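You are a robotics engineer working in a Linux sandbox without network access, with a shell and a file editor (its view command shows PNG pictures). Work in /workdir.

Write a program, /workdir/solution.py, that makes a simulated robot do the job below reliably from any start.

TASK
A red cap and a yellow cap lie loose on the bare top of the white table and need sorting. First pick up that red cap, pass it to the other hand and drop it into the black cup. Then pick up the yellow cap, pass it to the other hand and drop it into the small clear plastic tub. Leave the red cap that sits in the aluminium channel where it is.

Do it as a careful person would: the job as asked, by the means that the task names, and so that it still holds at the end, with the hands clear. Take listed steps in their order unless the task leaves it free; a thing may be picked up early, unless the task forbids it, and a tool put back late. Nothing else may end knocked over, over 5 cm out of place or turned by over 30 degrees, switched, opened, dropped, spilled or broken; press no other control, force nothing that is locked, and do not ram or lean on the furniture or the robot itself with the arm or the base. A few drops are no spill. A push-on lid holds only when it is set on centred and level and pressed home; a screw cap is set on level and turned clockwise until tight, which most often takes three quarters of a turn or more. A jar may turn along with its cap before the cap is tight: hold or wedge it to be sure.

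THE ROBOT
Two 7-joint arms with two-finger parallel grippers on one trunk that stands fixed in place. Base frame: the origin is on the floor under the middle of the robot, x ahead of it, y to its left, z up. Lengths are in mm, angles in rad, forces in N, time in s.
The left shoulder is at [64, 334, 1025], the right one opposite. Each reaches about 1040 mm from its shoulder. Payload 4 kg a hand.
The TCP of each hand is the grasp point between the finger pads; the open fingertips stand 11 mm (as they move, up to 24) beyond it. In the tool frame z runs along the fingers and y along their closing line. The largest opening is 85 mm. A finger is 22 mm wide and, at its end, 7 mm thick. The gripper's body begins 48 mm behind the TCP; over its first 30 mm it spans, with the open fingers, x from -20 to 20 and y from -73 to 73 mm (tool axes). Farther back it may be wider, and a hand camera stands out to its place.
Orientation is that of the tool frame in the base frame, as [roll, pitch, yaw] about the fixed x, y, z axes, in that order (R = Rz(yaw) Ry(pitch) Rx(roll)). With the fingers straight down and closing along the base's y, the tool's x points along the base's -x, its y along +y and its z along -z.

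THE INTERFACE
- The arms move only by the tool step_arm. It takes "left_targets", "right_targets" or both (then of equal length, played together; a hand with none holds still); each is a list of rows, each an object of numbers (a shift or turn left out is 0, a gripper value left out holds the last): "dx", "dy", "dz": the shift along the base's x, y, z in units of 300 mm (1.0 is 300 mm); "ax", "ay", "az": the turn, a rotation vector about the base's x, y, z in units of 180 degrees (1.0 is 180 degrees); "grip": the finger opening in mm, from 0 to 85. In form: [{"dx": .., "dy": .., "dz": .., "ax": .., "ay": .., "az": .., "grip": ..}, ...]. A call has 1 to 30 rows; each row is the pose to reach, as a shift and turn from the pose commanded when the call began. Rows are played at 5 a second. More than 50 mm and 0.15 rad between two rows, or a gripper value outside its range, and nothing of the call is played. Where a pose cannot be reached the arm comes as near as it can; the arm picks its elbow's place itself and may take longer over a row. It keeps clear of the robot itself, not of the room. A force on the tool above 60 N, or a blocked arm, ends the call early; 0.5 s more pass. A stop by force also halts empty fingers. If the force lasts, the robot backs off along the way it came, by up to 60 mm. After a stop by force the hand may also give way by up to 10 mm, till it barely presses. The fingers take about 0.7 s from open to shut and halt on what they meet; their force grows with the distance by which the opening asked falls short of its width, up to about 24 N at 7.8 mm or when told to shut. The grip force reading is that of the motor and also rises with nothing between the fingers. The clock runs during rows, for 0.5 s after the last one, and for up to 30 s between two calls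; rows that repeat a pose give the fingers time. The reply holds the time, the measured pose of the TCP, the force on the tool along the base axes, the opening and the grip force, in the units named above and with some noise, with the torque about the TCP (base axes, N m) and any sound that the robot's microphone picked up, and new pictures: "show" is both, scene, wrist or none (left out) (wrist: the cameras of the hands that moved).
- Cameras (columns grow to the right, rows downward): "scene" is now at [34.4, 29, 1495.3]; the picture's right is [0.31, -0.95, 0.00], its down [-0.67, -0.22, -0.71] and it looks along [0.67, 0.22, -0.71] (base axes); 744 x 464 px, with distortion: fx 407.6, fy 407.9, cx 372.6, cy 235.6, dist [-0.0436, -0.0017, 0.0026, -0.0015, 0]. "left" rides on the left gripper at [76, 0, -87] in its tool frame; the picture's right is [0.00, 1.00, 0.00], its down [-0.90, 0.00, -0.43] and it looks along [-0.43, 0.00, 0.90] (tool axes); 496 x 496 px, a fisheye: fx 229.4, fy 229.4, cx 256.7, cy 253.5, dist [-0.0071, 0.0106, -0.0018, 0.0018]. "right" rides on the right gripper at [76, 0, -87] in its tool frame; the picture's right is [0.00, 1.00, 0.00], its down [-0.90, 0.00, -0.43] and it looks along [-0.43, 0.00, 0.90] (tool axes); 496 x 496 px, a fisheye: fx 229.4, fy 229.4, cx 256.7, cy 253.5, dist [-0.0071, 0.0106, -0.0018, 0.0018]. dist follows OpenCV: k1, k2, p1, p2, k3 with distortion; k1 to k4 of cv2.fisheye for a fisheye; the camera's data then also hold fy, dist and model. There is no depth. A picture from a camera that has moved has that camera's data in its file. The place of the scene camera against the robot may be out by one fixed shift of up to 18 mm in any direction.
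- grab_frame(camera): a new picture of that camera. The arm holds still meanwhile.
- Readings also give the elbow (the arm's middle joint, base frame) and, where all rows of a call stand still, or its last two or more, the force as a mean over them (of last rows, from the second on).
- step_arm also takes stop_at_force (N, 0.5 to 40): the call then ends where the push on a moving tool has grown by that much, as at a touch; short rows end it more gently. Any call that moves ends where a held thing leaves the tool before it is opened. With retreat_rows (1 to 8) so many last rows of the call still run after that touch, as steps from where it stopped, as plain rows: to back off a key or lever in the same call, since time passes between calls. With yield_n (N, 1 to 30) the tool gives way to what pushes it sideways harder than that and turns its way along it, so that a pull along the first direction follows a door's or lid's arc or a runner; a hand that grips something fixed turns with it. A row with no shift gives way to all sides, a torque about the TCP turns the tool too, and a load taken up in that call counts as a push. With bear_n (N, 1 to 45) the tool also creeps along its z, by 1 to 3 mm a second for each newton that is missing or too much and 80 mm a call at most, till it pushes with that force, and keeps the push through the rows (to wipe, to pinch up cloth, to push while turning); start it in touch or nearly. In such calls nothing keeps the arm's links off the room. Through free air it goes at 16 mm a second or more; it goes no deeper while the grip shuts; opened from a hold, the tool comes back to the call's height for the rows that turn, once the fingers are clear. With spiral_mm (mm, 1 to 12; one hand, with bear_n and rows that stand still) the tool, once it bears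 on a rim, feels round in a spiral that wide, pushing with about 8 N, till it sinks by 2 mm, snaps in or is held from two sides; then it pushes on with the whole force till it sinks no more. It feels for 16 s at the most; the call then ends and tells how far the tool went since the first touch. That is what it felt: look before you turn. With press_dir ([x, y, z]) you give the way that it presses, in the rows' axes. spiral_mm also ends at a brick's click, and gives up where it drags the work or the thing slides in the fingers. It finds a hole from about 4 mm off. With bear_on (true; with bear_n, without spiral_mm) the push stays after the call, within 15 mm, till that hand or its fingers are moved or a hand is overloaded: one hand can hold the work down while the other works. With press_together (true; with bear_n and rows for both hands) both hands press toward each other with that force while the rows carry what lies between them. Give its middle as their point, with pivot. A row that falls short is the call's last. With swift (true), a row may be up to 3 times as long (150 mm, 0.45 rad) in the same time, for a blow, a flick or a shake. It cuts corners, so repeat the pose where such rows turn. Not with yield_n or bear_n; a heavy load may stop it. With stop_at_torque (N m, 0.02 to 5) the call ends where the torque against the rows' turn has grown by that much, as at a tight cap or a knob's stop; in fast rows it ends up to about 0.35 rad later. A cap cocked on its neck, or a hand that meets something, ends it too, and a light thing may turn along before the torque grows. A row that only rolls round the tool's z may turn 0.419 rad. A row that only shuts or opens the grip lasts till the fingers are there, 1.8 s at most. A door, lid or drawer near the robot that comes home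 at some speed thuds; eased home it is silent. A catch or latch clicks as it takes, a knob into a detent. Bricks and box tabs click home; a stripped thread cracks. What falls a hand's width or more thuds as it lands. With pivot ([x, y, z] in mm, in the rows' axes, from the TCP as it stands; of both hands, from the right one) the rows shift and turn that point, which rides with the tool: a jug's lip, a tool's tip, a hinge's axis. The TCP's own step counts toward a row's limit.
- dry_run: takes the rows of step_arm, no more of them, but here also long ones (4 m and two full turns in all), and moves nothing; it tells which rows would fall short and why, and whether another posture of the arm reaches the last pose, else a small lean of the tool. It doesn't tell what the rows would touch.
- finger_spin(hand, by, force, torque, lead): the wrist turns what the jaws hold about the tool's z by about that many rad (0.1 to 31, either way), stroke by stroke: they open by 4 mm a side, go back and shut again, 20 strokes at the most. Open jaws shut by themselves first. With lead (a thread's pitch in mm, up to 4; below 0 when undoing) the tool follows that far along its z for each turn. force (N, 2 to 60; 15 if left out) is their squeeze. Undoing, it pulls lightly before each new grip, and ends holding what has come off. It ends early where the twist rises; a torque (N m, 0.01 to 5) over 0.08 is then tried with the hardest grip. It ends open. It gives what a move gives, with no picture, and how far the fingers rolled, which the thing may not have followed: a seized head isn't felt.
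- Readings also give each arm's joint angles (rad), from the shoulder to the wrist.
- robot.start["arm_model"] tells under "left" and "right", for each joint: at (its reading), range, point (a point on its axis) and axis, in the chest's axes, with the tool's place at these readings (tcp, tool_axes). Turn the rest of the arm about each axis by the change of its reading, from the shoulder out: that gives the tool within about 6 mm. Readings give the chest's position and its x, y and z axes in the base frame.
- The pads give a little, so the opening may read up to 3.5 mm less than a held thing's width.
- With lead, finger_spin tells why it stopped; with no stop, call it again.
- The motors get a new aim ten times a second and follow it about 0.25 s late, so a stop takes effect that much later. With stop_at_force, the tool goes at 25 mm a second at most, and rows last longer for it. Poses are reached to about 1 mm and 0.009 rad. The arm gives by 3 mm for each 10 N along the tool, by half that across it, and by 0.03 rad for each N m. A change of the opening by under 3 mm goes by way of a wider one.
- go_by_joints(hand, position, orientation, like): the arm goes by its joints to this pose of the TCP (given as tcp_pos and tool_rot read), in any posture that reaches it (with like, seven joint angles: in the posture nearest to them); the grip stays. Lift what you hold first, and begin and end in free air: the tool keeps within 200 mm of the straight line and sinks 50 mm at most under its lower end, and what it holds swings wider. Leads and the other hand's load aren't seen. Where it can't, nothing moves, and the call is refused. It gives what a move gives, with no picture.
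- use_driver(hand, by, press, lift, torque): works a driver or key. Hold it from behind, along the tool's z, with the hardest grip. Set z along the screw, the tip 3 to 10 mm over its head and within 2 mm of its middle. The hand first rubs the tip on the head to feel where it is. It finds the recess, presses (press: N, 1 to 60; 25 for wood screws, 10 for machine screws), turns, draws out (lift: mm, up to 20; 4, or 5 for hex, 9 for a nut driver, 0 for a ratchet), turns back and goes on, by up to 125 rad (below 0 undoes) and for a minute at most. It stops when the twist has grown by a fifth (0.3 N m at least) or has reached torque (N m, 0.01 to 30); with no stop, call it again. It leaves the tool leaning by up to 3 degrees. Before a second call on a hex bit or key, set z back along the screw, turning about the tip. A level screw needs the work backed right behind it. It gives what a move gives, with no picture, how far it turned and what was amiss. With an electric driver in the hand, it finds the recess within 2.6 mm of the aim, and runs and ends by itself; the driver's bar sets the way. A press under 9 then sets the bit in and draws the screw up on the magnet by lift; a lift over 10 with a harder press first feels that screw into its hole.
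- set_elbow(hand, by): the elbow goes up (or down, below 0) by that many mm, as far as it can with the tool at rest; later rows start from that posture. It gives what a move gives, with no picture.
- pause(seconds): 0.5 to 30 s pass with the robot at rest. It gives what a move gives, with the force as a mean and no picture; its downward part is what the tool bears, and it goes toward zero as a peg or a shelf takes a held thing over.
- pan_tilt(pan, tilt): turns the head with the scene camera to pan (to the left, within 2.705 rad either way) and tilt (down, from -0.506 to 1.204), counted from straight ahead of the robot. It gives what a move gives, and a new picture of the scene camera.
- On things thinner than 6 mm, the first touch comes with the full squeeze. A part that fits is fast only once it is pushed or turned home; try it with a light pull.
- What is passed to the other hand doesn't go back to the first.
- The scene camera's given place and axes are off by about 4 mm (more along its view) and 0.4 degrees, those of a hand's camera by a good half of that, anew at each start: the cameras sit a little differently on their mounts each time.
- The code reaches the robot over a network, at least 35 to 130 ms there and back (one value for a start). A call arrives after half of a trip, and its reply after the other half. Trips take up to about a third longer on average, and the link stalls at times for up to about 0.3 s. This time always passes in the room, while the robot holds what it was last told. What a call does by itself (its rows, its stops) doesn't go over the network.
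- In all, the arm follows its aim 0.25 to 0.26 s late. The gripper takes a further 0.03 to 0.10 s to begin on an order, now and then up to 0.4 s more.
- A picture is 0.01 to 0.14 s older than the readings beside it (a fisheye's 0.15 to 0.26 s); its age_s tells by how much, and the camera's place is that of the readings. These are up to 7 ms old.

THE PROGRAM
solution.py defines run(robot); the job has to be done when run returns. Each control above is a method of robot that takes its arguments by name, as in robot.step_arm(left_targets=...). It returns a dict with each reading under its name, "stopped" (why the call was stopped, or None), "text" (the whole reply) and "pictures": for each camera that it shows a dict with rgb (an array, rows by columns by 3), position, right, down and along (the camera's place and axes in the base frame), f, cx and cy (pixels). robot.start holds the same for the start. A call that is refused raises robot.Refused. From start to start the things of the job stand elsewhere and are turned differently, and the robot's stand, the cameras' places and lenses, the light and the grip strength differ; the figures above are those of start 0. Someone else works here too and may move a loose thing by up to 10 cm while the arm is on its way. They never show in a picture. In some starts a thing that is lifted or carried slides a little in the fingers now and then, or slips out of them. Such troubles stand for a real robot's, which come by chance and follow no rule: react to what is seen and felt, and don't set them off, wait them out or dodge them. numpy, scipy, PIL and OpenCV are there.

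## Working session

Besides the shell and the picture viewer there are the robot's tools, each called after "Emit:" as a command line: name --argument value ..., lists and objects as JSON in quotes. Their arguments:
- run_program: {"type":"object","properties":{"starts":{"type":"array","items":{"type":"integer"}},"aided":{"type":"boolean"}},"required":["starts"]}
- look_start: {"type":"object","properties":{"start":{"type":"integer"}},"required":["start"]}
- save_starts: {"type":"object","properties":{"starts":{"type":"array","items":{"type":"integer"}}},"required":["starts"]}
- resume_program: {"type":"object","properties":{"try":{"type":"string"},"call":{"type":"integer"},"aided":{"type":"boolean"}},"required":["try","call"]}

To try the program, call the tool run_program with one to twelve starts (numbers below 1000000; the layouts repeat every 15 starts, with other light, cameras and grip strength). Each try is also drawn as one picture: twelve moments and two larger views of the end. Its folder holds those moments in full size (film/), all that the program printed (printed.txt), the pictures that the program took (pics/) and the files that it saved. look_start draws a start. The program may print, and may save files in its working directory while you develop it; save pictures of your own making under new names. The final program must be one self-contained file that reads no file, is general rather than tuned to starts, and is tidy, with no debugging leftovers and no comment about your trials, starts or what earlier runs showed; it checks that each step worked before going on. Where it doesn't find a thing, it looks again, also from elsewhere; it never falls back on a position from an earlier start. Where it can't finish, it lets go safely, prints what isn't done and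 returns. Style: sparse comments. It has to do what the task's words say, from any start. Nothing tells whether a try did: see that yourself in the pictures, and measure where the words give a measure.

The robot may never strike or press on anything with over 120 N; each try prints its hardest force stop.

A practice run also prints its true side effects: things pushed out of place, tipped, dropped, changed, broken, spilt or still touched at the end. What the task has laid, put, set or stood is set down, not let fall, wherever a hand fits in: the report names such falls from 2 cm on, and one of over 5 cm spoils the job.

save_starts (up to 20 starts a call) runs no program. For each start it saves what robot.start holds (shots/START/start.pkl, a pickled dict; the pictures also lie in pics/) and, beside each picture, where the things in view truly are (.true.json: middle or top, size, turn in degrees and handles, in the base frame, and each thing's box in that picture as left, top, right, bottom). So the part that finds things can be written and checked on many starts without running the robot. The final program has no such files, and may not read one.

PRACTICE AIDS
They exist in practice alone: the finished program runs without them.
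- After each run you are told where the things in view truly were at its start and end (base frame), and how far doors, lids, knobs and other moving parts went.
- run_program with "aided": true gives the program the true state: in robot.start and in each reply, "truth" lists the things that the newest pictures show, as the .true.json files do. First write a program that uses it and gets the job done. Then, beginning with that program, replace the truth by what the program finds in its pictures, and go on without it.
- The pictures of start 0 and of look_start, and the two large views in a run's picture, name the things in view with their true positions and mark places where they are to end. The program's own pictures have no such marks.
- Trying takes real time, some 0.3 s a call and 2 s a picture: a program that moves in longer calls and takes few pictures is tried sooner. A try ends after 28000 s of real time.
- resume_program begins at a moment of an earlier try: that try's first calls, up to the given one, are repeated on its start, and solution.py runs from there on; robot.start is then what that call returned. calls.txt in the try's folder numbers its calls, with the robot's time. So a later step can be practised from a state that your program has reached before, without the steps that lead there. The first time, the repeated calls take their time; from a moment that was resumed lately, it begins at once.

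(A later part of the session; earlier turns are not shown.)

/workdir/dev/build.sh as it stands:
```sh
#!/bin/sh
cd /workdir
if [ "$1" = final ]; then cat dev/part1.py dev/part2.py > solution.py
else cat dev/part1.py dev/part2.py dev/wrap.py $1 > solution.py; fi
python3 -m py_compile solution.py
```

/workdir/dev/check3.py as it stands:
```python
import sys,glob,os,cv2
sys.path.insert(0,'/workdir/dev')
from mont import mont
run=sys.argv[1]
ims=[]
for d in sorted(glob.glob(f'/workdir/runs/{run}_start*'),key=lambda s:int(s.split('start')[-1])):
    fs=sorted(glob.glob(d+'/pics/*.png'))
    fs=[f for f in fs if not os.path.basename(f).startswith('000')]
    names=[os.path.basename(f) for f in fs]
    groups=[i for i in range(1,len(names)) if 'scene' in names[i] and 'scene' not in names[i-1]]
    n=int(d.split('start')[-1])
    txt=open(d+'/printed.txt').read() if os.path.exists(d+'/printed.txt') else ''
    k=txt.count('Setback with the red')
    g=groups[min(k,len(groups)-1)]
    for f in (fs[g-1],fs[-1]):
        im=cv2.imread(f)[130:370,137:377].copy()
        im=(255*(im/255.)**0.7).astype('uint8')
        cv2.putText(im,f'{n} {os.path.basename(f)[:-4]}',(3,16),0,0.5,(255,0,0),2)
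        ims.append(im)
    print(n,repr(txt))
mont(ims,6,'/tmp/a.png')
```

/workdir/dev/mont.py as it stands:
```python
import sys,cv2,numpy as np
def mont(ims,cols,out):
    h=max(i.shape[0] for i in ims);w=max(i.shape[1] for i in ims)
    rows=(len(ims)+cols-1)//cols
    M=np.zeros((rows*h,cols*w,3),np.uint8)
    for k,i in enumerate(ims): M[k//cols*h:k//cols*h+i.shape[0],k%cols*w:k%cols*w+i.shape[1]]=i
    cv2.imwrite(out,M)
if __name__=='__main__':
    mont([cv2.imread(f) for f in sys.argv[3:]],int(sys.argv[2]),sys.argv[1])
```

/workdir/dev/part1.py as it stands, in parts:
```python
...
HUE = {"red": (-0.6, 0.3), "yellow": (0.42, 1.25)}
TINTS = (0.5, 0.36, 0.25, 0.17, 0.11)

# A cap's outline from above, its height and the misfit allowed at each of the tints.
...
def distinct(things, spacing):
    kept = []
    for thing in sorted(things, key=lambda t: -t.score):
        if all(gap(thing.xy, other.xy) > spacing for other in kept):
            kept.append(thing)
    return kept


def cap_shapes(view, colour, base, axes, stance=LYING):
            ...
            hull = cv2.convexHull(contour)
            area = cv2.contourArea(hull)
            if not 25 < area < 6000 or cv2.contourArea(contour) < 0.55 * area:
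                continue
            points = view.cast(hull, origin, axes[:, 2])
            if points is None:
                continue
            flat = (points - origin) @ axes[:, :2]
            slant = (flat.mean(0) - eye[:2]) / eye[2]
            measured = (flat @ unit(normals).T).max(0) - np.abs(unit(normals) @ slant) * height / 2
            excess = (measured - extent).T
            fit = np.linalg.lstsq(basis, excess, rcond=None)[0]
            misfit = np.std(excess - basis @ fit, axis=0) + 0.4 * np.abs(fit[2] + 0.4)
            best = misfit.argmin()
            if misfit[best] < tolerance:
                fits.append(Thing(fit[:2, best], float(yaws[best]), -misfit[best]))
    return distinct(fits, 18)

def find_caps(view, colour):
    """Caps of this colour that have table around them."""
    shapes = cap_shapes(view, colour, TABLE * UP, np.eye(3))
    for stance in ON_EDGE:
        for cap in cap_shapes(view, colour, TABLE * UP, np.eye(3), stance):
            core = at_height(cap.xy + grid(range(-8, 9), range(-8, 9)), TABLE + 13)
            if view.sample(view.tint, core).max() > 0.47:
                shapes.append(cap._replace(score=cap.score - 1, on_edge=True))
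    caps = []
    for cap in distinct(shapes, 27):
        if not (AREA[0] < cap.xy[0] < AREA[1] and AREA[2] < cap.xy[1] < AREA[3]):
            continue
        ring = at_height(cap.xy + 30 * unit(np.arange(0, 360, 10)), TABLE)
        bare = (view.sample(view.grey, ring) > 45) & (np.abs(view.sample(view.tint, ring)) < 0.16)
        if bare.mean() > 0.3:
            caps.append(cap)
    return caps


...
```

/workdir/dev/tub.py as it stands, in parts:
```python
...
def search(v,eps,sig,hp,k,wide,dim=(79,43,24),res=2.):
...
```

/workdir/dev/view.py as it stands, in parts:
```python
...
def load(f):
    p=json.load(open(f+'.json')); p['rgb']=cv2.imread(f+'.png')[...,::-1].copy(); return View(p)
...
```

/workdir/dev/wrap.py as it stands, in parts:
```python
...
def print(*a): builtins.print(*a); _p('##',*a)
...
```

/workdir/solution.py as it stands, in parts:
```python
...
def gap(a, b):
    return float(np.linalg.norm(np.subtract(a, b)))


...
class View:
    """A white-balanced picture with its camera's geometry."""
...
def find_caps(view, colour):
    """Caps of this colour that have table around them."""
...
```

View /tmp/a.png

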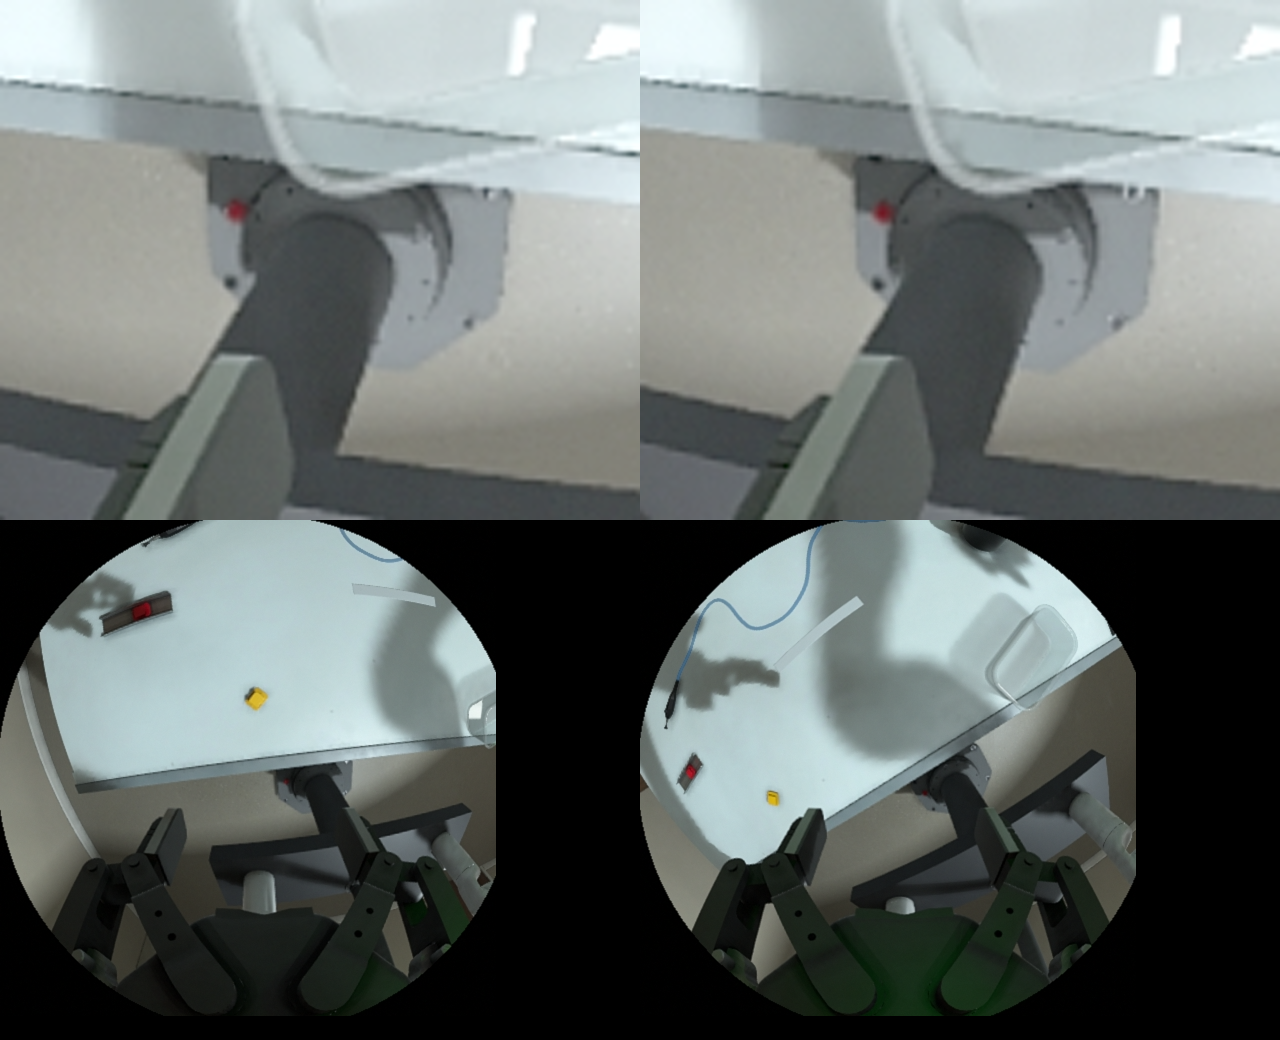

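```bash
cd /workdir; for d in runs/*; do if [ -f $d/log.txt ] && grep -q "slipped" $d/log.txt; then echo "== $d"; python3 - $d/log.txt <<'E'
import sys,re
L=open(sys.argv[1]).read().split('\n')
for i,l in enumerate(L):
    if l.startswith('##') and 'slipped' in l:
        col='red' if 'red' in l else 'yellow'
        prev=[x for x in L[max(0,i-6):i] if not x.startswith('   >') and ' pic ' not in x][-2:]
        for p in prev: print('   ',re.sub(r"\[[^\]]*\] el \[[^\]]*\]",'',p)[:200])
        nxt=[x for x in L[i:] if x.startswith('   > spot') and "'"+col+"'" in x and 'None' not in x][:1]
        print('    ->',nxt)
E
fi; done 2>&1 | tail -150
```

```text
== runs/009_start16
    31 67.4 park/travel/move  l [420.0, 470.4, 1159.7] F [0, 0, 0] w 85.0  
    32 69.7 drop/inspect/view_from_above/travel/move  r [778.5, 0.1, 999.9] F [0, 0, 0] w 0.0  heard: thud stopped in row 6 (right hand): the held thing left the tool; the comma
    -> ["   > spot ('red', ([721.5, 99.1], 105, np.float64(-0.9)))"]
== runs/009_start18
    19 48.2 pass_over/travel/move  l [685.2, 333.9, 974.3] F [1, 1, 2] w 0.1  stopped in row 3 (left hand): the held thing left the tool; the comman
    19 48.2 pass_over/travel/move  r [544.9, -217.6, 1098.8] F [1, 3, -2] w 54.0  stopped in row 3 (left hand): the held thing left the tool; the comman
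    -> ["   > spot ('red', ([689.6, 330.4], 55, np.float64(-0.67)))"]
    88 166.0 park/travel/move  l [423.4, 468.7, 1157.8] F [0, -1, 0] w 84.8  
    89 168.1 drop/inspect/view_from_above/travel/move  r [669.3, 121.7, 1006.8] F [0, 0, 1] w 0.1  heard: thud stopped in row 7 (right hand): the held thing left the tool; the comma
    -> ["   > spot ('yellow', ([586.3, 244.2], 94, np.float64(-0.84)))"]
== runs/009_start19
    19 52.1 pass_over/travel/move  l [643.6, 215.8, 987.8] F [0, -1, -1] w 0.3  heard: thud 
    19 52.1 pass_over/travel/move  r [572.7, -101.7, 1057.2] F [0, 0, 0] w 54.6  heard: thud 
    -> ["   > spot ('red', ([616.8, 154.1], 162, np.float64(-0.85)))"]
    84 164.4 pass_over/travel/move  l [745.5, 206.3, 972.6] F [0, 0, -1] w 0.0  heard: thud 
    84 164.4 pass_over/travel/move  r [525.0, -266.2, 1108.9] F [0, -1, 0] w 53.9  heard: thud 
    -> ["   > spot ('yellow', ([742.5, 176.1], 46, np.float64(-0.63)))"]
== runs/010_start1
    45 103.2 _run/pass_over/travel/move  l [606.3, 256.1, 1058.3] F [0, 0, 0] w 54.4  heard: thud 
    45 103.2 _run/pass_over/travel/move  r [718.2, 16.4, 988.1] F [1, 0, 0] w 0.0  heard: thud 
    -> ["   > spot ('yellow', ([653.0, 312.1], 88, np.float64(-0.94)))"]
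== runs/010_start5
    18 50.3 _run/travel/move  l [731.5, 38.1, 953.9] F [0, 0, 0] w 23.7  
    19 52.2 _run/move  l [731.6, 38.9, 885.6] F [0, -1, 1] w 0.0  
    -> ["   > spot ('yellow', ([595.3, 134.0], 113, np.float64(-0.9)))"]
    197 378.1 _run/pick/move  r [637.3, -164.5, 955.8] F [1, 0, 0] w 24.3  
    198 379.3 _run/inspect/view_from_above/travel/move  r [628.4, -154.3, 960.9] F [-1, 1, -1] w 0.1  stopped in row 4 (right hand): the held thing left the tool; the comma
    -> ["   > spot ('yellow', ([595.4, 133.8], 107, np.float64(-0.93)))"]
== runs/010_start6
    166 315.8 _run/pass_over/travel/move  l [714.4, 62.8, 971.8] F [1, 0, 0] w 0.0  heard: thud stopped in row 8 (left hand): the held thing left the tool; the comman
    166 315.8 _run/pass_over/travel/move  r [528.5, -293.4, 1108.1] F [0, 0, 0] w 54.6  heard: thud stopped in row 8 (left hand): the held thing left the tool; the comman
    -> ["   > spot ('yellow', ([714.1, 122.1], 75, np.float64(-0.94)))"]
    231 434.0 _run/travel/move  l [711.6, 210.5, 955.0] F [1, 0, 1] w 30.1  
    232 436.0 _run/move  l [714.9, 206.6, 885.4] F [0, 0, 0] w 0.1  
    -> ["   > spot ('yellow', ([714.1, 122.1], 75, np.float64(-0.94)))"]
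    260 481.4 _run/travel/move  l [643.6, -20.6, 953.0] F [0, 1, 0] w 29.9  
    261 483.6 _run/move  l [639.7, -18.0, 887.7] F [1, 0, 0] w 0.0  stopped in row 7 (left hand): the held thing left the tool; the comman
    -> ["   > spot ('yellow', ([716.7, 122.7], 83, np.float64(-0.94)))"]
== runs/012_start1
    23 149.3 pass_over/travel/move  l [692.4, 103.0, 971.7] F [0, 0, 0] w 0.2  heard: thud stopped in row 7 (left hand): the held thing left the tool; the comman
    23 149.3 pass_over/travel/move  r [517.6, -293.0, 1107.4] F [0, 0, 0] w 54.1  heard: thud stopped in row 7 (left hand): the held thing left the tool; the comman
    -> ["   > spot ('red', ([694.8, 48.5], 67, np.float64(-0.96)))"]
== runs/015_start12
    19 47.1 _run/pass_over/travel/move  l [435.8, 453.8, 1151.8] F [-1, -1, 0] w 54.3  stopped in row 3 (right hand): the held thing left the tool; the comma
    19 47.1 _run/pass_over/travel/move  r [589.4, 119.0, 956.3] F [0, 0, 0] w 0.0  stopped in row 3 (right hand): the held thing left the tool; the comma
    -> ["   > spot ('yellow', ([621.7, 237.8], 162, np.float64(-0.85)))"]
== runs/016_start12
    133 279.9 _run/pick/grip  l [654.5, 256.8, 873.5] F [0, 0, 0] w 29.6  
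    134 282.1 _run/pick/move  l [653.6, 256.9, 953.6] F [0, 0, 0] w 0.3  
    -> ["   > spot ('yellow', ([626.3, 264.9], 77, np.float64(-0.84)))"]
    161 331.5 _run/travel/move  r [686.8, 170.4, 977.1] F [0, 0, -1] w 24.0  
    162 333.9 _run/travel/move  r [663.2, 283.2, 949.5] F [0, 0, 1] w 0.0  stopped in row 8 (right hand): the held thing left the tool; the comma
    -> ["   > spot ('yellow', ([697.1, 218.9], 26, np.float64(-1.04)))"]
    277 581.8 _run/pass_over/travel/move  l [507.7, 361.2, 1107.6] F [0, 1, 0] w 54.3  
    277 581.8 _run/pass_over/travel/move  r [695.3, 129.3, 970.5] F [-1, 0, -1] w 0.0  
    -> ["   > spot ('yellow', ([617.2, 191.9], 179, np.float64(-0.59)))"]
== runs/019_start25
    18 48.4 pass_over/travel/move  l [719.3, 146.6, 987.9] F [0, 0, 0] w 0.3  heard: thud stopped in row 7 (left hand): the held thing left the tool; the comman
    18 48.4 pass_over/travel/move  r [610.9, -119.6, 1059.7] F [0, 0, 0] w 54.4  heard: thud stopped in row 7 (left hand): the held thing left the tool; the comman
    -> ["   > spot ('red', ([722.7, 98.8], 23, np.float64(-0.81)))"]
== runs/019_start27
    24 60.5 pass_over/travel/move  l [690.5, 140.4, 987.5] F [1, 3, -2] w 0.3  stopped in row 2 (left hand): the held thing left the tool; the comman
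    24 60.5 pass_over/travel/move  r [639.2, -109.0, 1053.5] F [0, 2, -2] w 54.0  stopped in row 2 (left hand): the held thing left the tool; the comman
    -> ["   > spot ('red', ([829.4, -137.8], 84, np.float64(-0.99)))"]
== runs/019_start31
    14 42.8 pick/grip  l [758.1, 204.9, 875.3] F [0, 1, 0] w 24.2  
    15 45.0 pick/move  l [752.1, 204.8, 954.9] F [1, 0, 0] w 0.0  
    -> ["   > spot ('red', ([792.8, 216.9], 176, np.float64(-0.75)))"]
    45 99.5 drop/inspect/view_from_above/travel/move  r [808.6, -167.2, 995.3] F [1, 0, 0] w 30.0  
    46 101.3 drop/inspect/view_from_above/travel/move  r [849.0, -255.4, 990.8] F [-1, 0, 0] w 0.3  heard: thud stopped in row 7 (right hand): the held thing left the tool; the comma
    -> ["   > spot ('red', ([869.5, -143.9], 173, np.float64(-1.0)))"]
```

```bash
cd /workdir; cat dev/stress.py; echo ------; cat dev/e5.py; echo -----; sed -n 1,400p runs/019_start27/log.txt | sed -n 20,50p | cut -c1-230
```

```text
MODE='far'
def _run(robot):
    S=Sorter(robot); A=S.arms; A.unwind()
    rng=np.random.default_rng(int(abs(robot.start['pictures']['scene']['position'][0]*1000+robot.start['left_contact_force'][0]*100)))
    ok=bad=0
    for cycle in range(8):
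        colour=('red','yellow')[cycle%2] if MODE!='wall' else 'red'
        try: S.require(colour,'tub')
        except DeadEnd as e: print('cycle',cycle,e); break
        xy=S.places[colour].xy
        hand=min(SIDE,key=lambda h:gap(SHOULDER[h][:2],xy)+rng.normal(0,60))
        if MODE=='far': hand=max(SIDE,key=lambda h:gap(SHOULDER[h][:2],xy))
        _p('   > FAULT cycle',cycle,hand,colour,xy.round(),'tub',round(outside_tub(S.places['tub'],xy)))
        for attempt in range(4):
            try:
                if attempt: S.recover(); S.require(colour,'tub')
                if not A.holder: S.pick(hand,colour)
                if not S.held.square: S.lay_down(); raise Setback('laid down')
                if MODE=='far' or cycle%3==1:
                    other=[h for h in SIDE if h!=hand][0]
                    S.pass_over(hand,other,colour,'tub'); A.withdraw('left',45); A.park(hand); hand=other
                break
            except (Setback,DeadEnd) as e: print('cycle',cycle,e)
        if not A.holder: print('cycle',cycle,'FAILED'); break
        try:
            if MODE=='wall':
                tub,_=S.inspect(hand,'tub')
                for _ in range(200):
                    t=tub.xy+rng.uniform(-130,130,2)
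                    if 20<outside_tub(tub,t)<26 and t[0]>590 and all(gap(t,p.xy)>70 for n,p in S.places.items() if n!='tub'): break
                loc=turned(t-tub.xy,-tub.yaw); k=np.argmax(np.abs(loc)-TUB[:2]); n=turned(np.eye(2)[k]*np.sign(loc[k]),tub.yaw)
                # set down well clear of the wall at a random yaw, then push it to the wall with closed fingers
                pose=reaching(hand,at_height(t+n*45,TABLE+CLEAR),(0,0,24),rng.uniform(0,180))
                A.travel({hand:pose}); A.move({hand:shifted(pose,-(CLEAR-12)*UP)},step=15); A.holder=None; A.grip(hand,A.opening(hand)+10); A.move({hand:pose},step=20)
                ang=np.degrees(np.arctan2(n[1],n[0])); h=bearing(hand,t); yaw=h+wrap(ang-h,180); sg=np.sign(-unit(yaw)@n)
                ax=pointing_down(yaw)@spin([0,1,0],20*sg); p0=Pose(at_height(t+n*90,TABLE+7)-24*ax[:,2],ax)
                if not in_reach(hand,p0): ax=pointing_down(yaw); p0=Pose(at_height(t+n*90,TABLE+3)-24*ax[:,2],ax)
                A.travel({hand:shifted(p0,CLEAR*UP)},opening=0.01); A.move({hand:p0},step=15)
                A.move({hand:shifted(p0,at_height(-n*rng.uniform(68,88),0))},step=8); A.move({hand:p0},step=20); A.move({hand:shifted(p0,CLEAR*UP)})
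            else:
                other=[h for h in SIDE if h!=hand][0]
                for _ in range(500):
                    t=np.array([rng.uniform(620,820),rng.uniform(-150,330)])
                    if outside_tub(S.places['tub'],t)>30 and all(gap(t,p.xy)>70 for n,p in S.places.items() if n!='tub') and (MODE!='far' or 830<max(gap(t,SHOULDER[h][:2]) for h in SIDE)<930): break
                if MODE=='far':
                    A.travel({hand:reaching(hand,at_height(t,TABLE+CLEAR),(0,0,24),rng.uniform(0,180))}); A.move({hand:shifted(A.pose(hand),-(CLEAR-22)*UP)},step=15)
                else:
                    pose=reaching(hand,at_height(t,TABLE+rng.uniform(90,150)),(0,0,24),rng.uniform(0,180))
                    A.travel({hand:Pose(pose.position,spin([1,0,0],-SIDE[hand]*rng.uniform(0,60))@pose.axes)})
                A.holder=None; A.grip(hand,50)
            _p('   > FAULT put',t.round())
        except Setback as e: print('harness',e)
        if A.holder: S.lay_down()
        S.recover()
------
_real=_run
def _run(robot):
    def stop(*a): raise DeadEnd('test')
    def back(*a): raise Setback('test')
    if robot.start['left_tcp_pos'][0]%2<1: Sorter.drop=stop
    else: Sorter.pass_over=back
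    _p('   > FAULT',robot.start['left_tcp_pos'][0]%2<1)
    _real(robot)
-----
13 41.5 pick/approach/travel/move  l [583.5, 120.3, 950.3] F [0, 0, 0] w 48.5 [0.4, 0.7, 0.1, 1.2, -0.0, 1.3, -1.5] el [305, 231, 1354] 
14 pic 3 left pick/approach/follow
   > spot ('red', ([582.0, 121.5], 158, np.float64(-0.38)))
15 45.1 pick/approach/move  l [582.2, 121.8, 892.4] F [0, 0, 0] w 48.5 [0.4, 0.7, 0.1, 1.3, -0.0, 1.1, -1.5] el [317, 223, 1339] 
16 pic 4 left pick/approach/follow
   > spot ('red', ([582.5, 121.7], 158, np.float64(-0.28)))
17 46.4 pick/approach/settle/move  l [582.3, 120.9, 890.5] F [0, -1, -1] w 48.5 [0.4, 0.7, 0.1, 1.3, -0.0, 1.1, -1.5] el [320, 226, 1339] 
18 49.6 pick/move  l [582.7, 121.0, 871.1] F [0, 0, 1] w 48.5 [0.4, 0.8, 0.1, 1.3, -0.0, 1.1, -1.5] el [327, 219, 1334] stopped in row 13 (left hand): the force on the tool changed by as muc
19 50.8 pick/move  l [582.2, 121.3, 873.5] F [0, -1, 0] w 48.5 [0.4, 0.7, 0.1, 1.3, -0.0, 1.1, -1.5] el [326, 222, 1333] 
20 52.6 pick/grip  l [582.3, 121.4, 873.6] F [0, 0, 0] w 30.2 [0.4, 0.7, 0.1, 1.3, -0.0, 1.1, -1.5] el [326, 222, 1333] 
21 54.9 pick/move  l [583.4, 121.8, 952.8] F [-1, 0, 0] w 30.2 [0.4, 0.7, 0.1, 1.2, -0.0, 1.3, -1.5] el [305, 230, 1356] 
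22 57.1 pass_over/travel/move  l [634.6, 130.7, 971.3] F [0, 1, 1] w 30.2 [-0.1, 0.7, -0.2, 1.2, -0.4, 1.2, -0.8] el [339, 353, 1337] 
22 57.1 pass_over/travel/move  r [526.7, -293.6, 1106.9] F [1, 0, 0] w 54.7 [-0.4, 0.4, -0.2, 1.3, -0.4, 1.6, 0.7] el [216, -399, 1410] 
23 59.5 pass_over/travel/move  l [687.6, 139.8, 987.2] F [0, 0, 0] w 7.8 [-0.3, 1.0, -0.5, 1.0, -0.6, 1.3, -0.2] el [397, 456, 1246] heard: thud 
23 59.5 pass_over/travel/move  r [634.0, -118.9, 1057.8] F [0, 0, 0] w 54.7 [-0.3, 0.8, -0.5, 1.2, -0.7, 1.3, 1.3] el [343, -436, 1318] heard: thud 
24 60.5 pass_over/travel/move  l [690.5, 140.4, 987.5] F [1, 3, -2] w 0.3 [-0.4, 1.0, -0.6, 1.0, -0.6, 1.3, -0.1] el [395, 459, 1242] stopped in row 2 (left hand): the held thing left the tool; the comman
24 60.5 pass_over/travel/move  r [639.2, -109.0, 1053.5] F [0, 2, -2] w 54.0 [-0.3, 0.8, -0.5, 1.2, -0.8, 1.3, 1.3] el [350, -436, 1314] stopped in row 2 (left hand): the held thing left the tool; the comman
## Setback with the red cap: the cap slipped out of the fingers.
25 62.3 recover/grip  l [689.5, 138.9, 989.0] F [0, 0, 0] w 37.9 [-0.3, 1.0, -0.6, 1.0, -0.6, 1.3, -0.1] el [395, 459, 1244] 
26 64.5 recover/park/travel/move  l [554.6, 304.5, 1075.0] F [1, 0, 0] w 85.3 [-0.5, 0.5, -0.4, 1.2, -0.3, 1.5, -0.0] el [241, 438, 1388] 
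26 64.5 recover/park/travel/move  r [530.2, -291.5, 1106.6] F [0, 0, 0] w 84.9 [-0.4, 0.4, -0.2, 1.3, -0.4, 1.6, 0.7] el [220, -402, 1409] 
27 67.1 recover/park/travel/move  l [419.3, 469.5, 1160.1] F [1, 0, 0] w 85.3 [-0.6, 0.2, -0.3, 1.3, 0.1, 1.7, 0.3] el [120, 382, 1439] 
27 67.1 recover/park/travel/move  r [418.5, -468.8, 1162.9] F [0, 0, 0] w 84.9 [-0.4, 0.2, -0.0, 1.3, 0.0, 1.7, 0.4] el [123, -362, 1442] 
29 pic 5 scene require/survey/views
   > spot ('red', ([829.4, -137.8], 84, np.float64(-0.99)))
   > spot ('yellow', ([637.5, 251.3], 163, np.float64(-0.75)))
   > spot ('cup', ([850.0, -278.5], 0, 1.0))
   > spot ('tub', ([602.0, -80.0], 140, 0.92))
30 73.8 pick/approach/surroundings/inspect/view_from_above/travel/move  l [616.4, 112.3, 1061.0] F [0, 0, 0] w 85.3 [-0.1, 0.5, -0.5, 1.4, 0.1, 0.9, -0.1] el [241, 345, 1401] 
31 78.6 pick/approach/surroundings/inspect/view_from_above/travel/move  l [814.9, -252.0, 964.4] F [0, 1, 1] w 85.3 [0.6, 1.2, -0.4, 0.4, 0.5, 0.6, -0.1] el [391, 112, 1161] 
32 pic 6 left pick/approach/surroundings/inspect/view_from_above
```

```bash
cd /workdir; python3 dev/check3.py 021
```

```text
47 ''
48 ''
49 ''
50 ''
51 ''
52 ''
53 'Setback with the red cap: the cap slipped out of the fingers.\nSetback with the red cap: the cap slipped out of the fingers.\n'
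54 ''
55 'Setback with the red cap: the cap slipped out of the fingers.\nSetback with the red cap: the cap slipped out of the fingers.\nSetback with the red cap: the right camera does not find the red cap.\nStopping: the red cap is not to be found on the table.\nNot done: the red cap has not been passed over and dropped into the black cup.\nNot done: the yellow cap has not been passed over and dropped into the clear tub.\n'
56 ''
57 ''
58 ''
```

View /tmp/a.png

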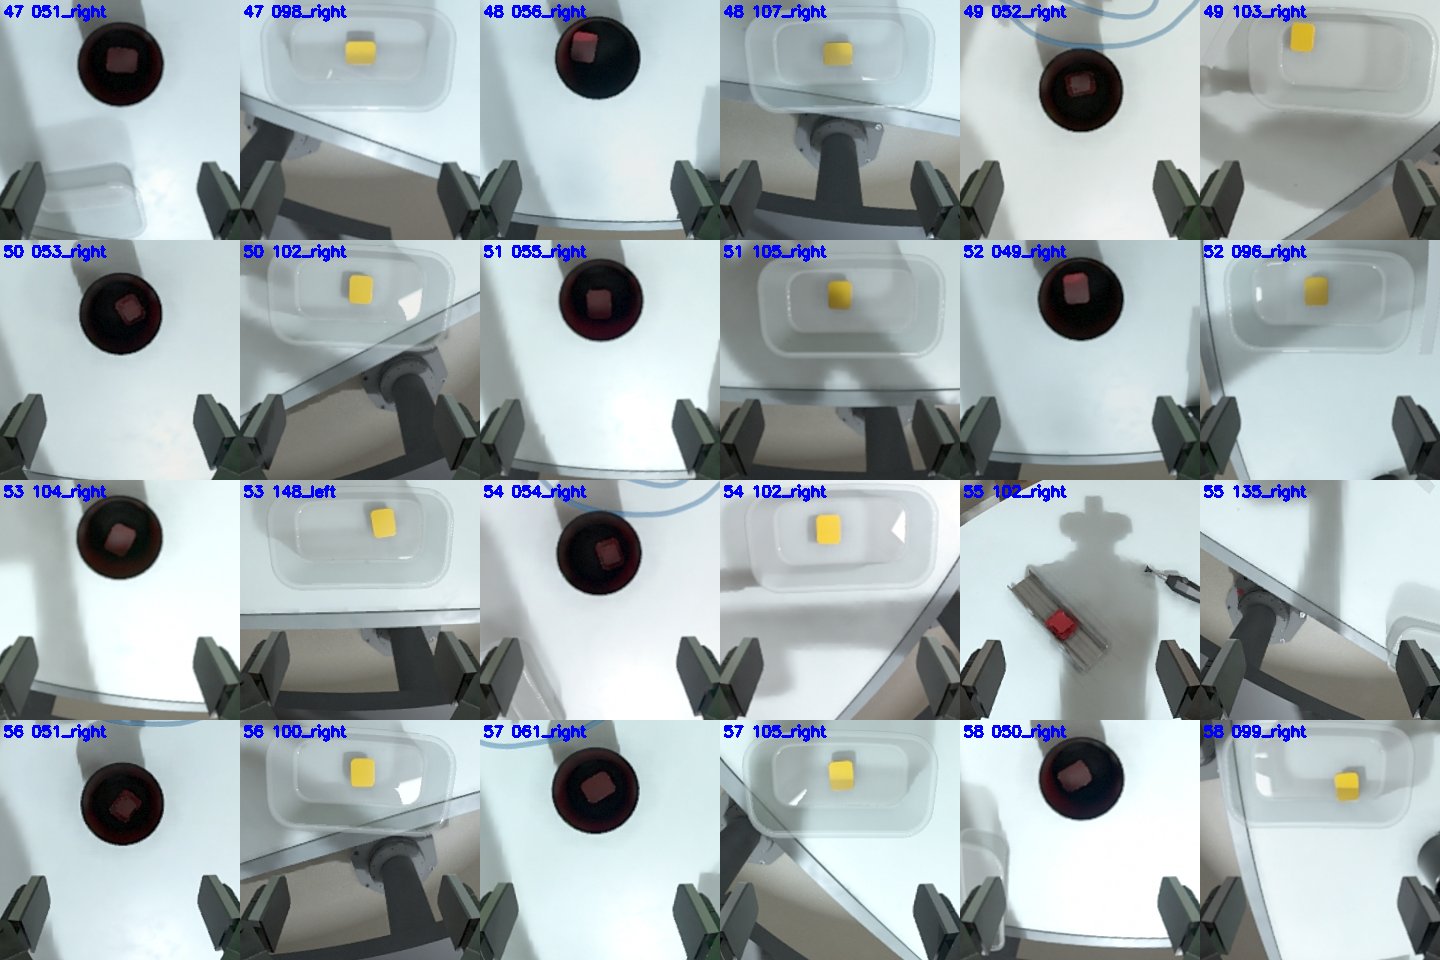

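```bash
cd /workdir; for d in runs/*; do if [ -f $d/log.txt ] && grep -q "FAULT put" $d/log.txt; then python3 - $d <<'E'
import sys,re,numpy as np
d=sys.argv[1]
mode=re.search(r"MODE='(\w+)'",open(d+'/solution.py').read()); mode=mode and mode.group(1)
L=open(d+'/log.txt').read().split('\n')
out=[]
col=None
for i,l in enumerate(L):
    if 'FAULT cycle' in l: col='red' if 'red' in l else 'yellow'
    if 'FAULT put' in l:
        p=[x for x in L[:i] if '/grip' in x][-1]
        pos=np.array(eval(re.search(r"\[[^\]]*\]",p).group(0)))
        if pos[2]<930: continue
        nxt=[x for x in L[i:] if x.startswith('   > spot') and "'"+col+"'" in x][:1]
        if nxt and 'None' not in nxt[0]:
            q=np.array(eval(re.search(r"\[[^\]]*\]",nxt[0]).group(0)))
            out.append((int(pos[2]-850),int(np.linalg.norm(q-pos[:2]))))
        else: out.append((int(pos[2]-850),None))
print(d,mode,out)
E
fi; done
```

```text
runs/010_start5 wall []
runs/010_start6 wall []
runs/014_start2 drop [(129, 192), (167, 143), (168, 187), (130, 172), (145, 75), (149, 143), (160, None), (167, None)]
runs/014_start4 drop [(152, 106), (125, 47), (144, 122), (167, 19), (119, 242), (161, 53), (120, 18), (126, None)]
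runs/014_start7 drop [(163, 25), (160, 168), (126, 102), (124, 184), (121, 116), (118, 54), (119, 75), (165, None)]
runs/014_start9 drop [(130, 33), (125, 152), (136, 10), (119, 81), (139, 138), (150, 63), (170, 106), (140, None)]
runs/015_start10 far []
runs/015_start12 far []
runs/015_start13 far []
runs/016_start10 far []
runs/016_start12 far []
```

```bash
cd /workdir; cat > /tmp/t.py <<'E'
import json,sys,cv2,numpy as np,importlib.util
spec=importlib.util.spec_from_file_location('s',sys.argv[1]); s=importlib.util.module_from_spec(spec); spec.loader.exec_module(s)
import glob
for f in sorted(glob.glob('/workdir/runs/021_start55/pics/*.png')):
    n=int(f.split('/')[-1][:3])
    if not 64<=n<=135: continue
    p=json.load(open(f[:-4]+'.json')); p['rgb']=cv2.imread(f)[:,:,::-1]
    if 'f' not in p: p['f']=p['fx']
    v=s.View(p)
    print(f.split('/')[-1],[(c.xy.round().tolist(),'slant',round(s.gap(c.xy,v.position[:2])/(v.position[2]-850),2),c.on_edge) for c in s.find_caps(v,'red')])
E
cat runs/021_start55/pics/090_right.json | head -c 700; echo; python3 /tmp/t.py solution.py
```

```text
{"position": [816.2, -258.8, 1196.0], "right": [0.1021, -0.9947, -0.0021], "down": [-0.9857, -0.1015, 0.1346], "along": [-0.1341, -0.0116, -0.9909], "f": 229.4, "cx": 256.7, "cy": 253.5, "fy": 229.4, "dist": [-0.0071, 0.0106, -0.0018, 0.0018], "model": "fisheye", "age_s": 0.198}
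064_scene.png [([792.0, 432.0], 'slant', np.float64(1.35), False)]
065_scene.png [([792.0, 432.0], 'slant', np.float64(1.35), False)]
067_right.png []
070_scene.png [([792.0, 432.0], 'slant', np.float64(1.35), False)]
071_scene.png [([793.0, 432.0], 'slant', np.float64(1.35), False)]
072_scene.png [([788.0, 429.0], 'slant', np.float64(1.35), False)]
073_scene.png [([788.0, 429.0], 'slant', np.float64(1.35), False)]
074_scene.png [([799.0, 433.0], 'slant', np.float64(1.43), False)]
075_scene.png [([799.0, 432.0], 'slant', np.float64(1.43), False)]
077_left.png [([766.0, 417.0], 'slant', np.float64(0.62), False)]
079_left.png [([764.0, 416.0], 'slant', np.float64(0.48), False)]
082_left.png [([763.0, 417.0], 'slant', np.float64(1.25), False)]
084_left.png [([764.0, 418.0], 'slant', np.float64(1.42), False)]
088_right.png []
090_right.png [([762.0, 416.0], 'slant', np.float64(1.96), False), ([763.0, 386.0], 'slant', np.float64(1.87), True)]
096_right.png [([765.0, 419.0], 'slant', np.float64(0.47), False)]
098_right.png [([767.0, 419.0], 'slant', np.float64(0.45), False)]
100_right.png [([765.0, 419.0], 'slant', np.float64(0.36), False)]
102_right.png [([766.0, 420.0], 'slant', np.float64(0.44), False)]
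106_scene.png [([793.0, 432.0], 'slant', np.float64(1.35), False)]
107_scene.png [([793.0, 432.0], 'slant', np.float64(1.35), False)]
109_right.png []
111_scene.png [([793.0, 432.0], 'slant', np.float64(1.35), False)]
112_scene.png [([793.0, 432.0], 'slant', np.float64(1.35), False)]
113_scene.png [([788.0, 429.0], 'slant', np.float64(1.35), False)]
114_scene.png [([788.0, 429.0], 'slant', np.float64(1.35), False)]
115_scene.png [([799.0, 433.0], 'slant', np.float64(1.43), False)]
116_scene.png [([799.0, 433.0], 'slant', np.float64(1.43), False)]
118_left.png [([766.0, 417.0], 'slant', np.float64(0.62), False)]
120_left.png [([764.0, 417.0], 'slant', np.float64(0.48), False)]
122_left.png [([763.0, 417.0], 'slant', np.float64(1.25), False)]
125_left.png [([764.0, 418.0], 'slant', np.float64(1.42), False)]
128_right.png []
130_right.png []
133_right.png [([764.0, 421.0], 'slant', np.float64(1.2), False)]
135_right.png []
```

```bash
cd /workdir; nproc; cat > dev/ev_dup.py <<'E'
import json,sys,cv2,numpy as np,glob,pickle
from multiprocessing import Pool
sys.path.insert(0,'/workdir')
import solution as s
cv2.setNumThreads(1)
def one(f):
    p=json.load(open(f[:-4]+'.json')); p['rgb']=cv2.imread(f)[:,:,::-1]
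    v=s.View(p)
    if v.axes[2,2]>-0.3: return []
    out=[]
    old=s.distinct
    s.distinct=lambda t,sp: old(t,18 if sp==18 else 0.01)
    try: caps=s.find_caps(v,'red')
    finally: s.distinct=old
    for i,a in enumerate(caps):
        for b in caps[i+1:]:
            d=s.gap(a.xy,b.xy)
            if d<70: out.append((f,round(d),round(s.gap(a.xy,v.position[:2])/(v.position[2]-850),2),a.on_edge,b.on_edge,a.xy.round().tolist()))
    return out
fs=[f for r in ('009','012','014','016','017','018','019','020','021') for f in glob.glob(f'/workdir/runs/{r}_*/pics/*.png')]
print(len(fs))
with Pool() as P: R=sum(P.map(one,fs,chunksize=8),[])
pickle.dump(R,open('/tmp/dup.pkl','wb'))
print(len(R))
for lo,hi in ((0,.6),(.6,1),(1,1.4),(1.4,1.7),(1.7,2),(2,2.5),(2.5,9)):
    d=[r[1] for r in R if lo<=r[2]<hi]
    print(lo,hi,len(d),np.percentile(d,[50,90,99,100]) if d else '')
for r in sorted(R,key=lambda r:-r[1])[:30]: print(r)
E
time python3 dev/ev_dup.py
```

```text
2
1660
1817
0 0.6 463 [ 4.   6.8  7.  42. ]
0.6 1 490 [ 8. 11. 11. 37.]
1 1.4 755 [11. 14. 17. 18.]
1.4 1.7 48 [13.5 22.  26.  26. ]
1.7 2 32 [25.   30.   35.76 37.  ]
2 2.5 27 [28.   33.   35.48 36.  ]
2.5 9 2 [36.5  40.9  41.89 42.  ]
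('/workdir/runs/009_start19/pics/122_left.png', 42, np.float64(2.7), False, True, [814.0, 473.0])
('/workdir/runs/017_start1/pics/054_right.png', 42, np.float64(0.58), True, False, [567.0, -172.0])
('/workdir/runs/017_start1/pics/054_right.png', 37, np.float64(0.6), False, False, [564.0, -176.0])
('/workdir/runs/021_start55/pics/090_right.png', 37, np.float64(1.96), False, True, [762.0, 416.0])
('/workdir/runs/014_start2/pics/119_left.png', 36, np.float64(2.4), False, True, [768.0, 484.0])
('/workdir/runs/019_start29/pics/061_left.png', 34, np.float64(2.29), False, True, [818.0, 477.0])
('/workdir/runs/014_start9/pics/196_left.png', 33, np.float64(2.15), False, True, [769.0, 469.0])
('/workdir/runs/018_start1/pics/015_left.png', 33, np.float64(1.93), False, True, [813.0, 460.0])
('/workdir/runs/020_start44/pics/086_left.png', 33, np.float64(2.17), False, True, [820.0, 475.0])
('/workdir/runs/009_start16/pics/103_right.png', 32, np.float64(2.15), False, True, [818.0, 475.0])
('/workdir/runs/009_start20/pics/059_left.png', 32, np.float64(2.21), False, True, [814.0, 419.0])
('/workdir/runs/014_start2/pics/192_left.png', 32, np.float64(2.18), False, True, [777.0, 479.0])
('/workdir/runs/016_start12/pics/099_right.png', 32, np.float64(1.99), False, True, [766.0, 463.0])
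('/workdir/runs/009_start16/pics/030_right.png', 31, np.float64(2.12), False, True, [816.0, 474.0])
('/workdir/runs/014_start9/pics/052_right.png', 31, np.float64(2.21), False, True, [767.0, 479.0])
('/workdir/runs/017_start11/pics/089_left.png', 31, np.float64(2.77), False, True, [820.0, 465.0])
('/workdir/runs/019_start34/pics/095_right.png', 30, np.float64(2.01), False, True, [815.0, 467.0])
('/workdir/runs/020_start35/pics/076_right.png', 30, np.float64(2.04), False, True, [817.0, 424.0])
('/workdir/runs/020_start43/pics/078_right.png', 30, np.float64(1.99), False, True, [763.0, 425.0])
('/workdir/runs/021_start55/pics/090_right.png', 30, np.float64(1.96), False, True, [762.0, 416.0])
('/workdir/runs/009_start19/pics/157_right.png', 29, np.float64(2.05), False, True, [826.0, 474.0])
('/workdir/runs/009_start19/pics/114_left.png', 29, np.float64(1.98), False, True, [815.0, 467.0])
('/workdir/runs/019_start34/pics/103_right.png', 29, np.float64(2.0), False, True, [815.0, 467.0])
('/workdir/runs/019_start31/pics/033_left.png', 29, np.float64(1.75), True, False, [814.0, 434.0])
('/workdir/runs/020_start36/pics/081_left.png', 29, np.float64(1.93), False, True, [766.0, 483.0])
('/workdir/runs/009_start19/pics/037_left.png', 28, np.float64(1.98), False, True, [815.0, 466.0])
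('/workdir/runs/014_start4/pics/242_right.png', 28, np.float64(2.04), False, True, [814.0, 465.0])
('/workdir/runs/018_start1/pics/015_left.png', 28, np.float64(1.72), True, False, [814.0, 432.0])
('/workdir/runs/019_start33/pics/079_right.png', 28, np.float64(2.26), False, True, [766.0, 479.0])
('/workdir/runs/009_start20/pics/059_left.png', 27, np.float64(2.21), False, True, [814.0, 419.0])
real	1m3.309s
user	1m41.165s
sys	0m15.883s
```

```bash
cd /workdir; cp solution.py dev/final_v1.bak; python3 - <<'E'
p='dev/part1.py'; t=open(p).read()
a='''            slant = (flat.mean(0) - eye[:2]) / eye[2]
'''
assert t.count(a)==1
t=t.replace(a,a+'''            if np.linalg.norm(slant) > SLANT:
                continue
''')
a='''TINTS = (0.5, 0.36, 0.25, 0.17, 0.11)
'''
assert t.count(a)==1
t=t.replace(a,a+'''SLANT = 1.7  # a cap is placed only within this many camera heights of the spot under the camera
''')
assert t.count('distinct(shapes, 27)')==1
t=t.replace('distinct(shapes, 27)','distinct(shapes, 30)')
open(p,'w').write(t)
E
dev/build.sh final; diff dev/final_v1.bak solution.py
cat > dev/ev_same.py <<'E'
import json,sys,cv2,numpy as np,glob,importlib.machinery as M
from multiprocessing import Pool
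new=M.SourceFileLoader('n','/workdir/solution.py').load_module(); old=M.SourceFileLoader('o','/workdir/dev/final_v1.bak').load_module()
cv2.setNumThreads(1)
def one(f):
    p=json.load(open(f[:-4]+'.json')); p['rgb']=cv2.imread(f)[:,:,::-1]
    v=new.View(p); out=[]
    if v.axes[2,2]>-0.3: return []
    for col in ('red','yellow'):
        a=old.find_caps(v,col); b=new.find_caps(v,col)
        for c in a:
            if not any(new.gap(c.xy,d.xy)<1 for d in b): out.append(('lost',v.fisheye,round(new.gap(c.xy,v.position[:2])/(v.position[2]-850),2),f,col,c.xy.round().tolist()))
        for c in b:
            if not any(new.gap(c.xy,d.xy)<1 for d in a): out.append(('new',v.fisheye,round(new.gap(c.xy,v.position[:2])/(v.position[2]-850),2),f,col,c.xy.round().tolist(),c.on_edge))
        for i,c in enumerate(b):
            for d in b[i+1:]:
                if new.gap(c.xy,d.xy)<70: out.append(('double',v.fisheye,0,f,col,c.xy.round().tolist()))
    return out
fs=[f for r in ('009','012','014','016','017','018','019','020','021') for f in glob.glob(f'/workdir/runs/{r}_*/pics/*.png')]
with Pool() as P: R=sum(P.map(one,fs,chunksize=8),[])
print('lost at grazing hand views',sum(r[0]=='lost' and r[1] and r[2]>1.65 for r in R))
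for r in R:
    if not(r[0]=='lost' and r[1] and r[2]>1.65): print(r)
E
time python3 dev/ev_same.py
```

```text
30a31
> SLANT = 1.7  # a cap is placed only within this many camera heights of the spot under the camera
184a186,187
>             if np.linalg.norm(slant) > SLANT:
>                 continue
204c207
<     for cap in distinct(shapes, 27):
---
>     for cap in distinct(shapes, 30):
lost at grazing hand views 289
('double', True, 0, '/workdir/runs/009_start15/pics/073_left.png', 'yellow', [515.0, 163.0])
('new', True, np.float64(1.68), '/workdir/runs/009_start20/pics/015_left.png', 'yellow', [603.0, 124.0], False)
('lost', True, np.float64(1.55), '/workdir/runs/016_start12/pics/209_right.png', 'red', [764.0, 439.0])
('double', True, 0, '/workdir/runs/017_start1/pics/054_right.png', 'red', [564.0, -176.0])
('double', True, 0, '/workdir/runs/019_start29/pics/093_right.png', 'yellow', [532.0, -321.0])
('double', True, 0, '/workdir/runs/019_start30/pics/069_left.png', 'yellow', [515.0, 162.0])
('lost', True, np.float64(0.1), '/workdir/runs/019_start31/pics/093_right.png', 'red', [837.0, -262.0])
('new', True, np.float64(1.48), '/workdir/runs/020_start41/pics/062_left.png', 'red', [814.0, 450.0], True)
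('lost', True, np.float64(0.05), '/workdir/runs/020_start36/pics/071_right.png', 'red', [790.0, -245.0])
('new', True, np.float64(1.67), '/workdir/runs/020_start39/pics/046_right.png', 'yellow', [750.0, 235.0], False)
('double', True, 0, '/workdir/runs/020_start44/pics/119_right.png', 'yellow', [518.0, -267.0])
('lost', False, np.float64(1.9), '/workdir/runs/021_start55/pics/107_scene.png', 'yellow', [1037.0, 701.0])
real	6m20.737s
user	12m1.094s
sys	0m16.345s
```

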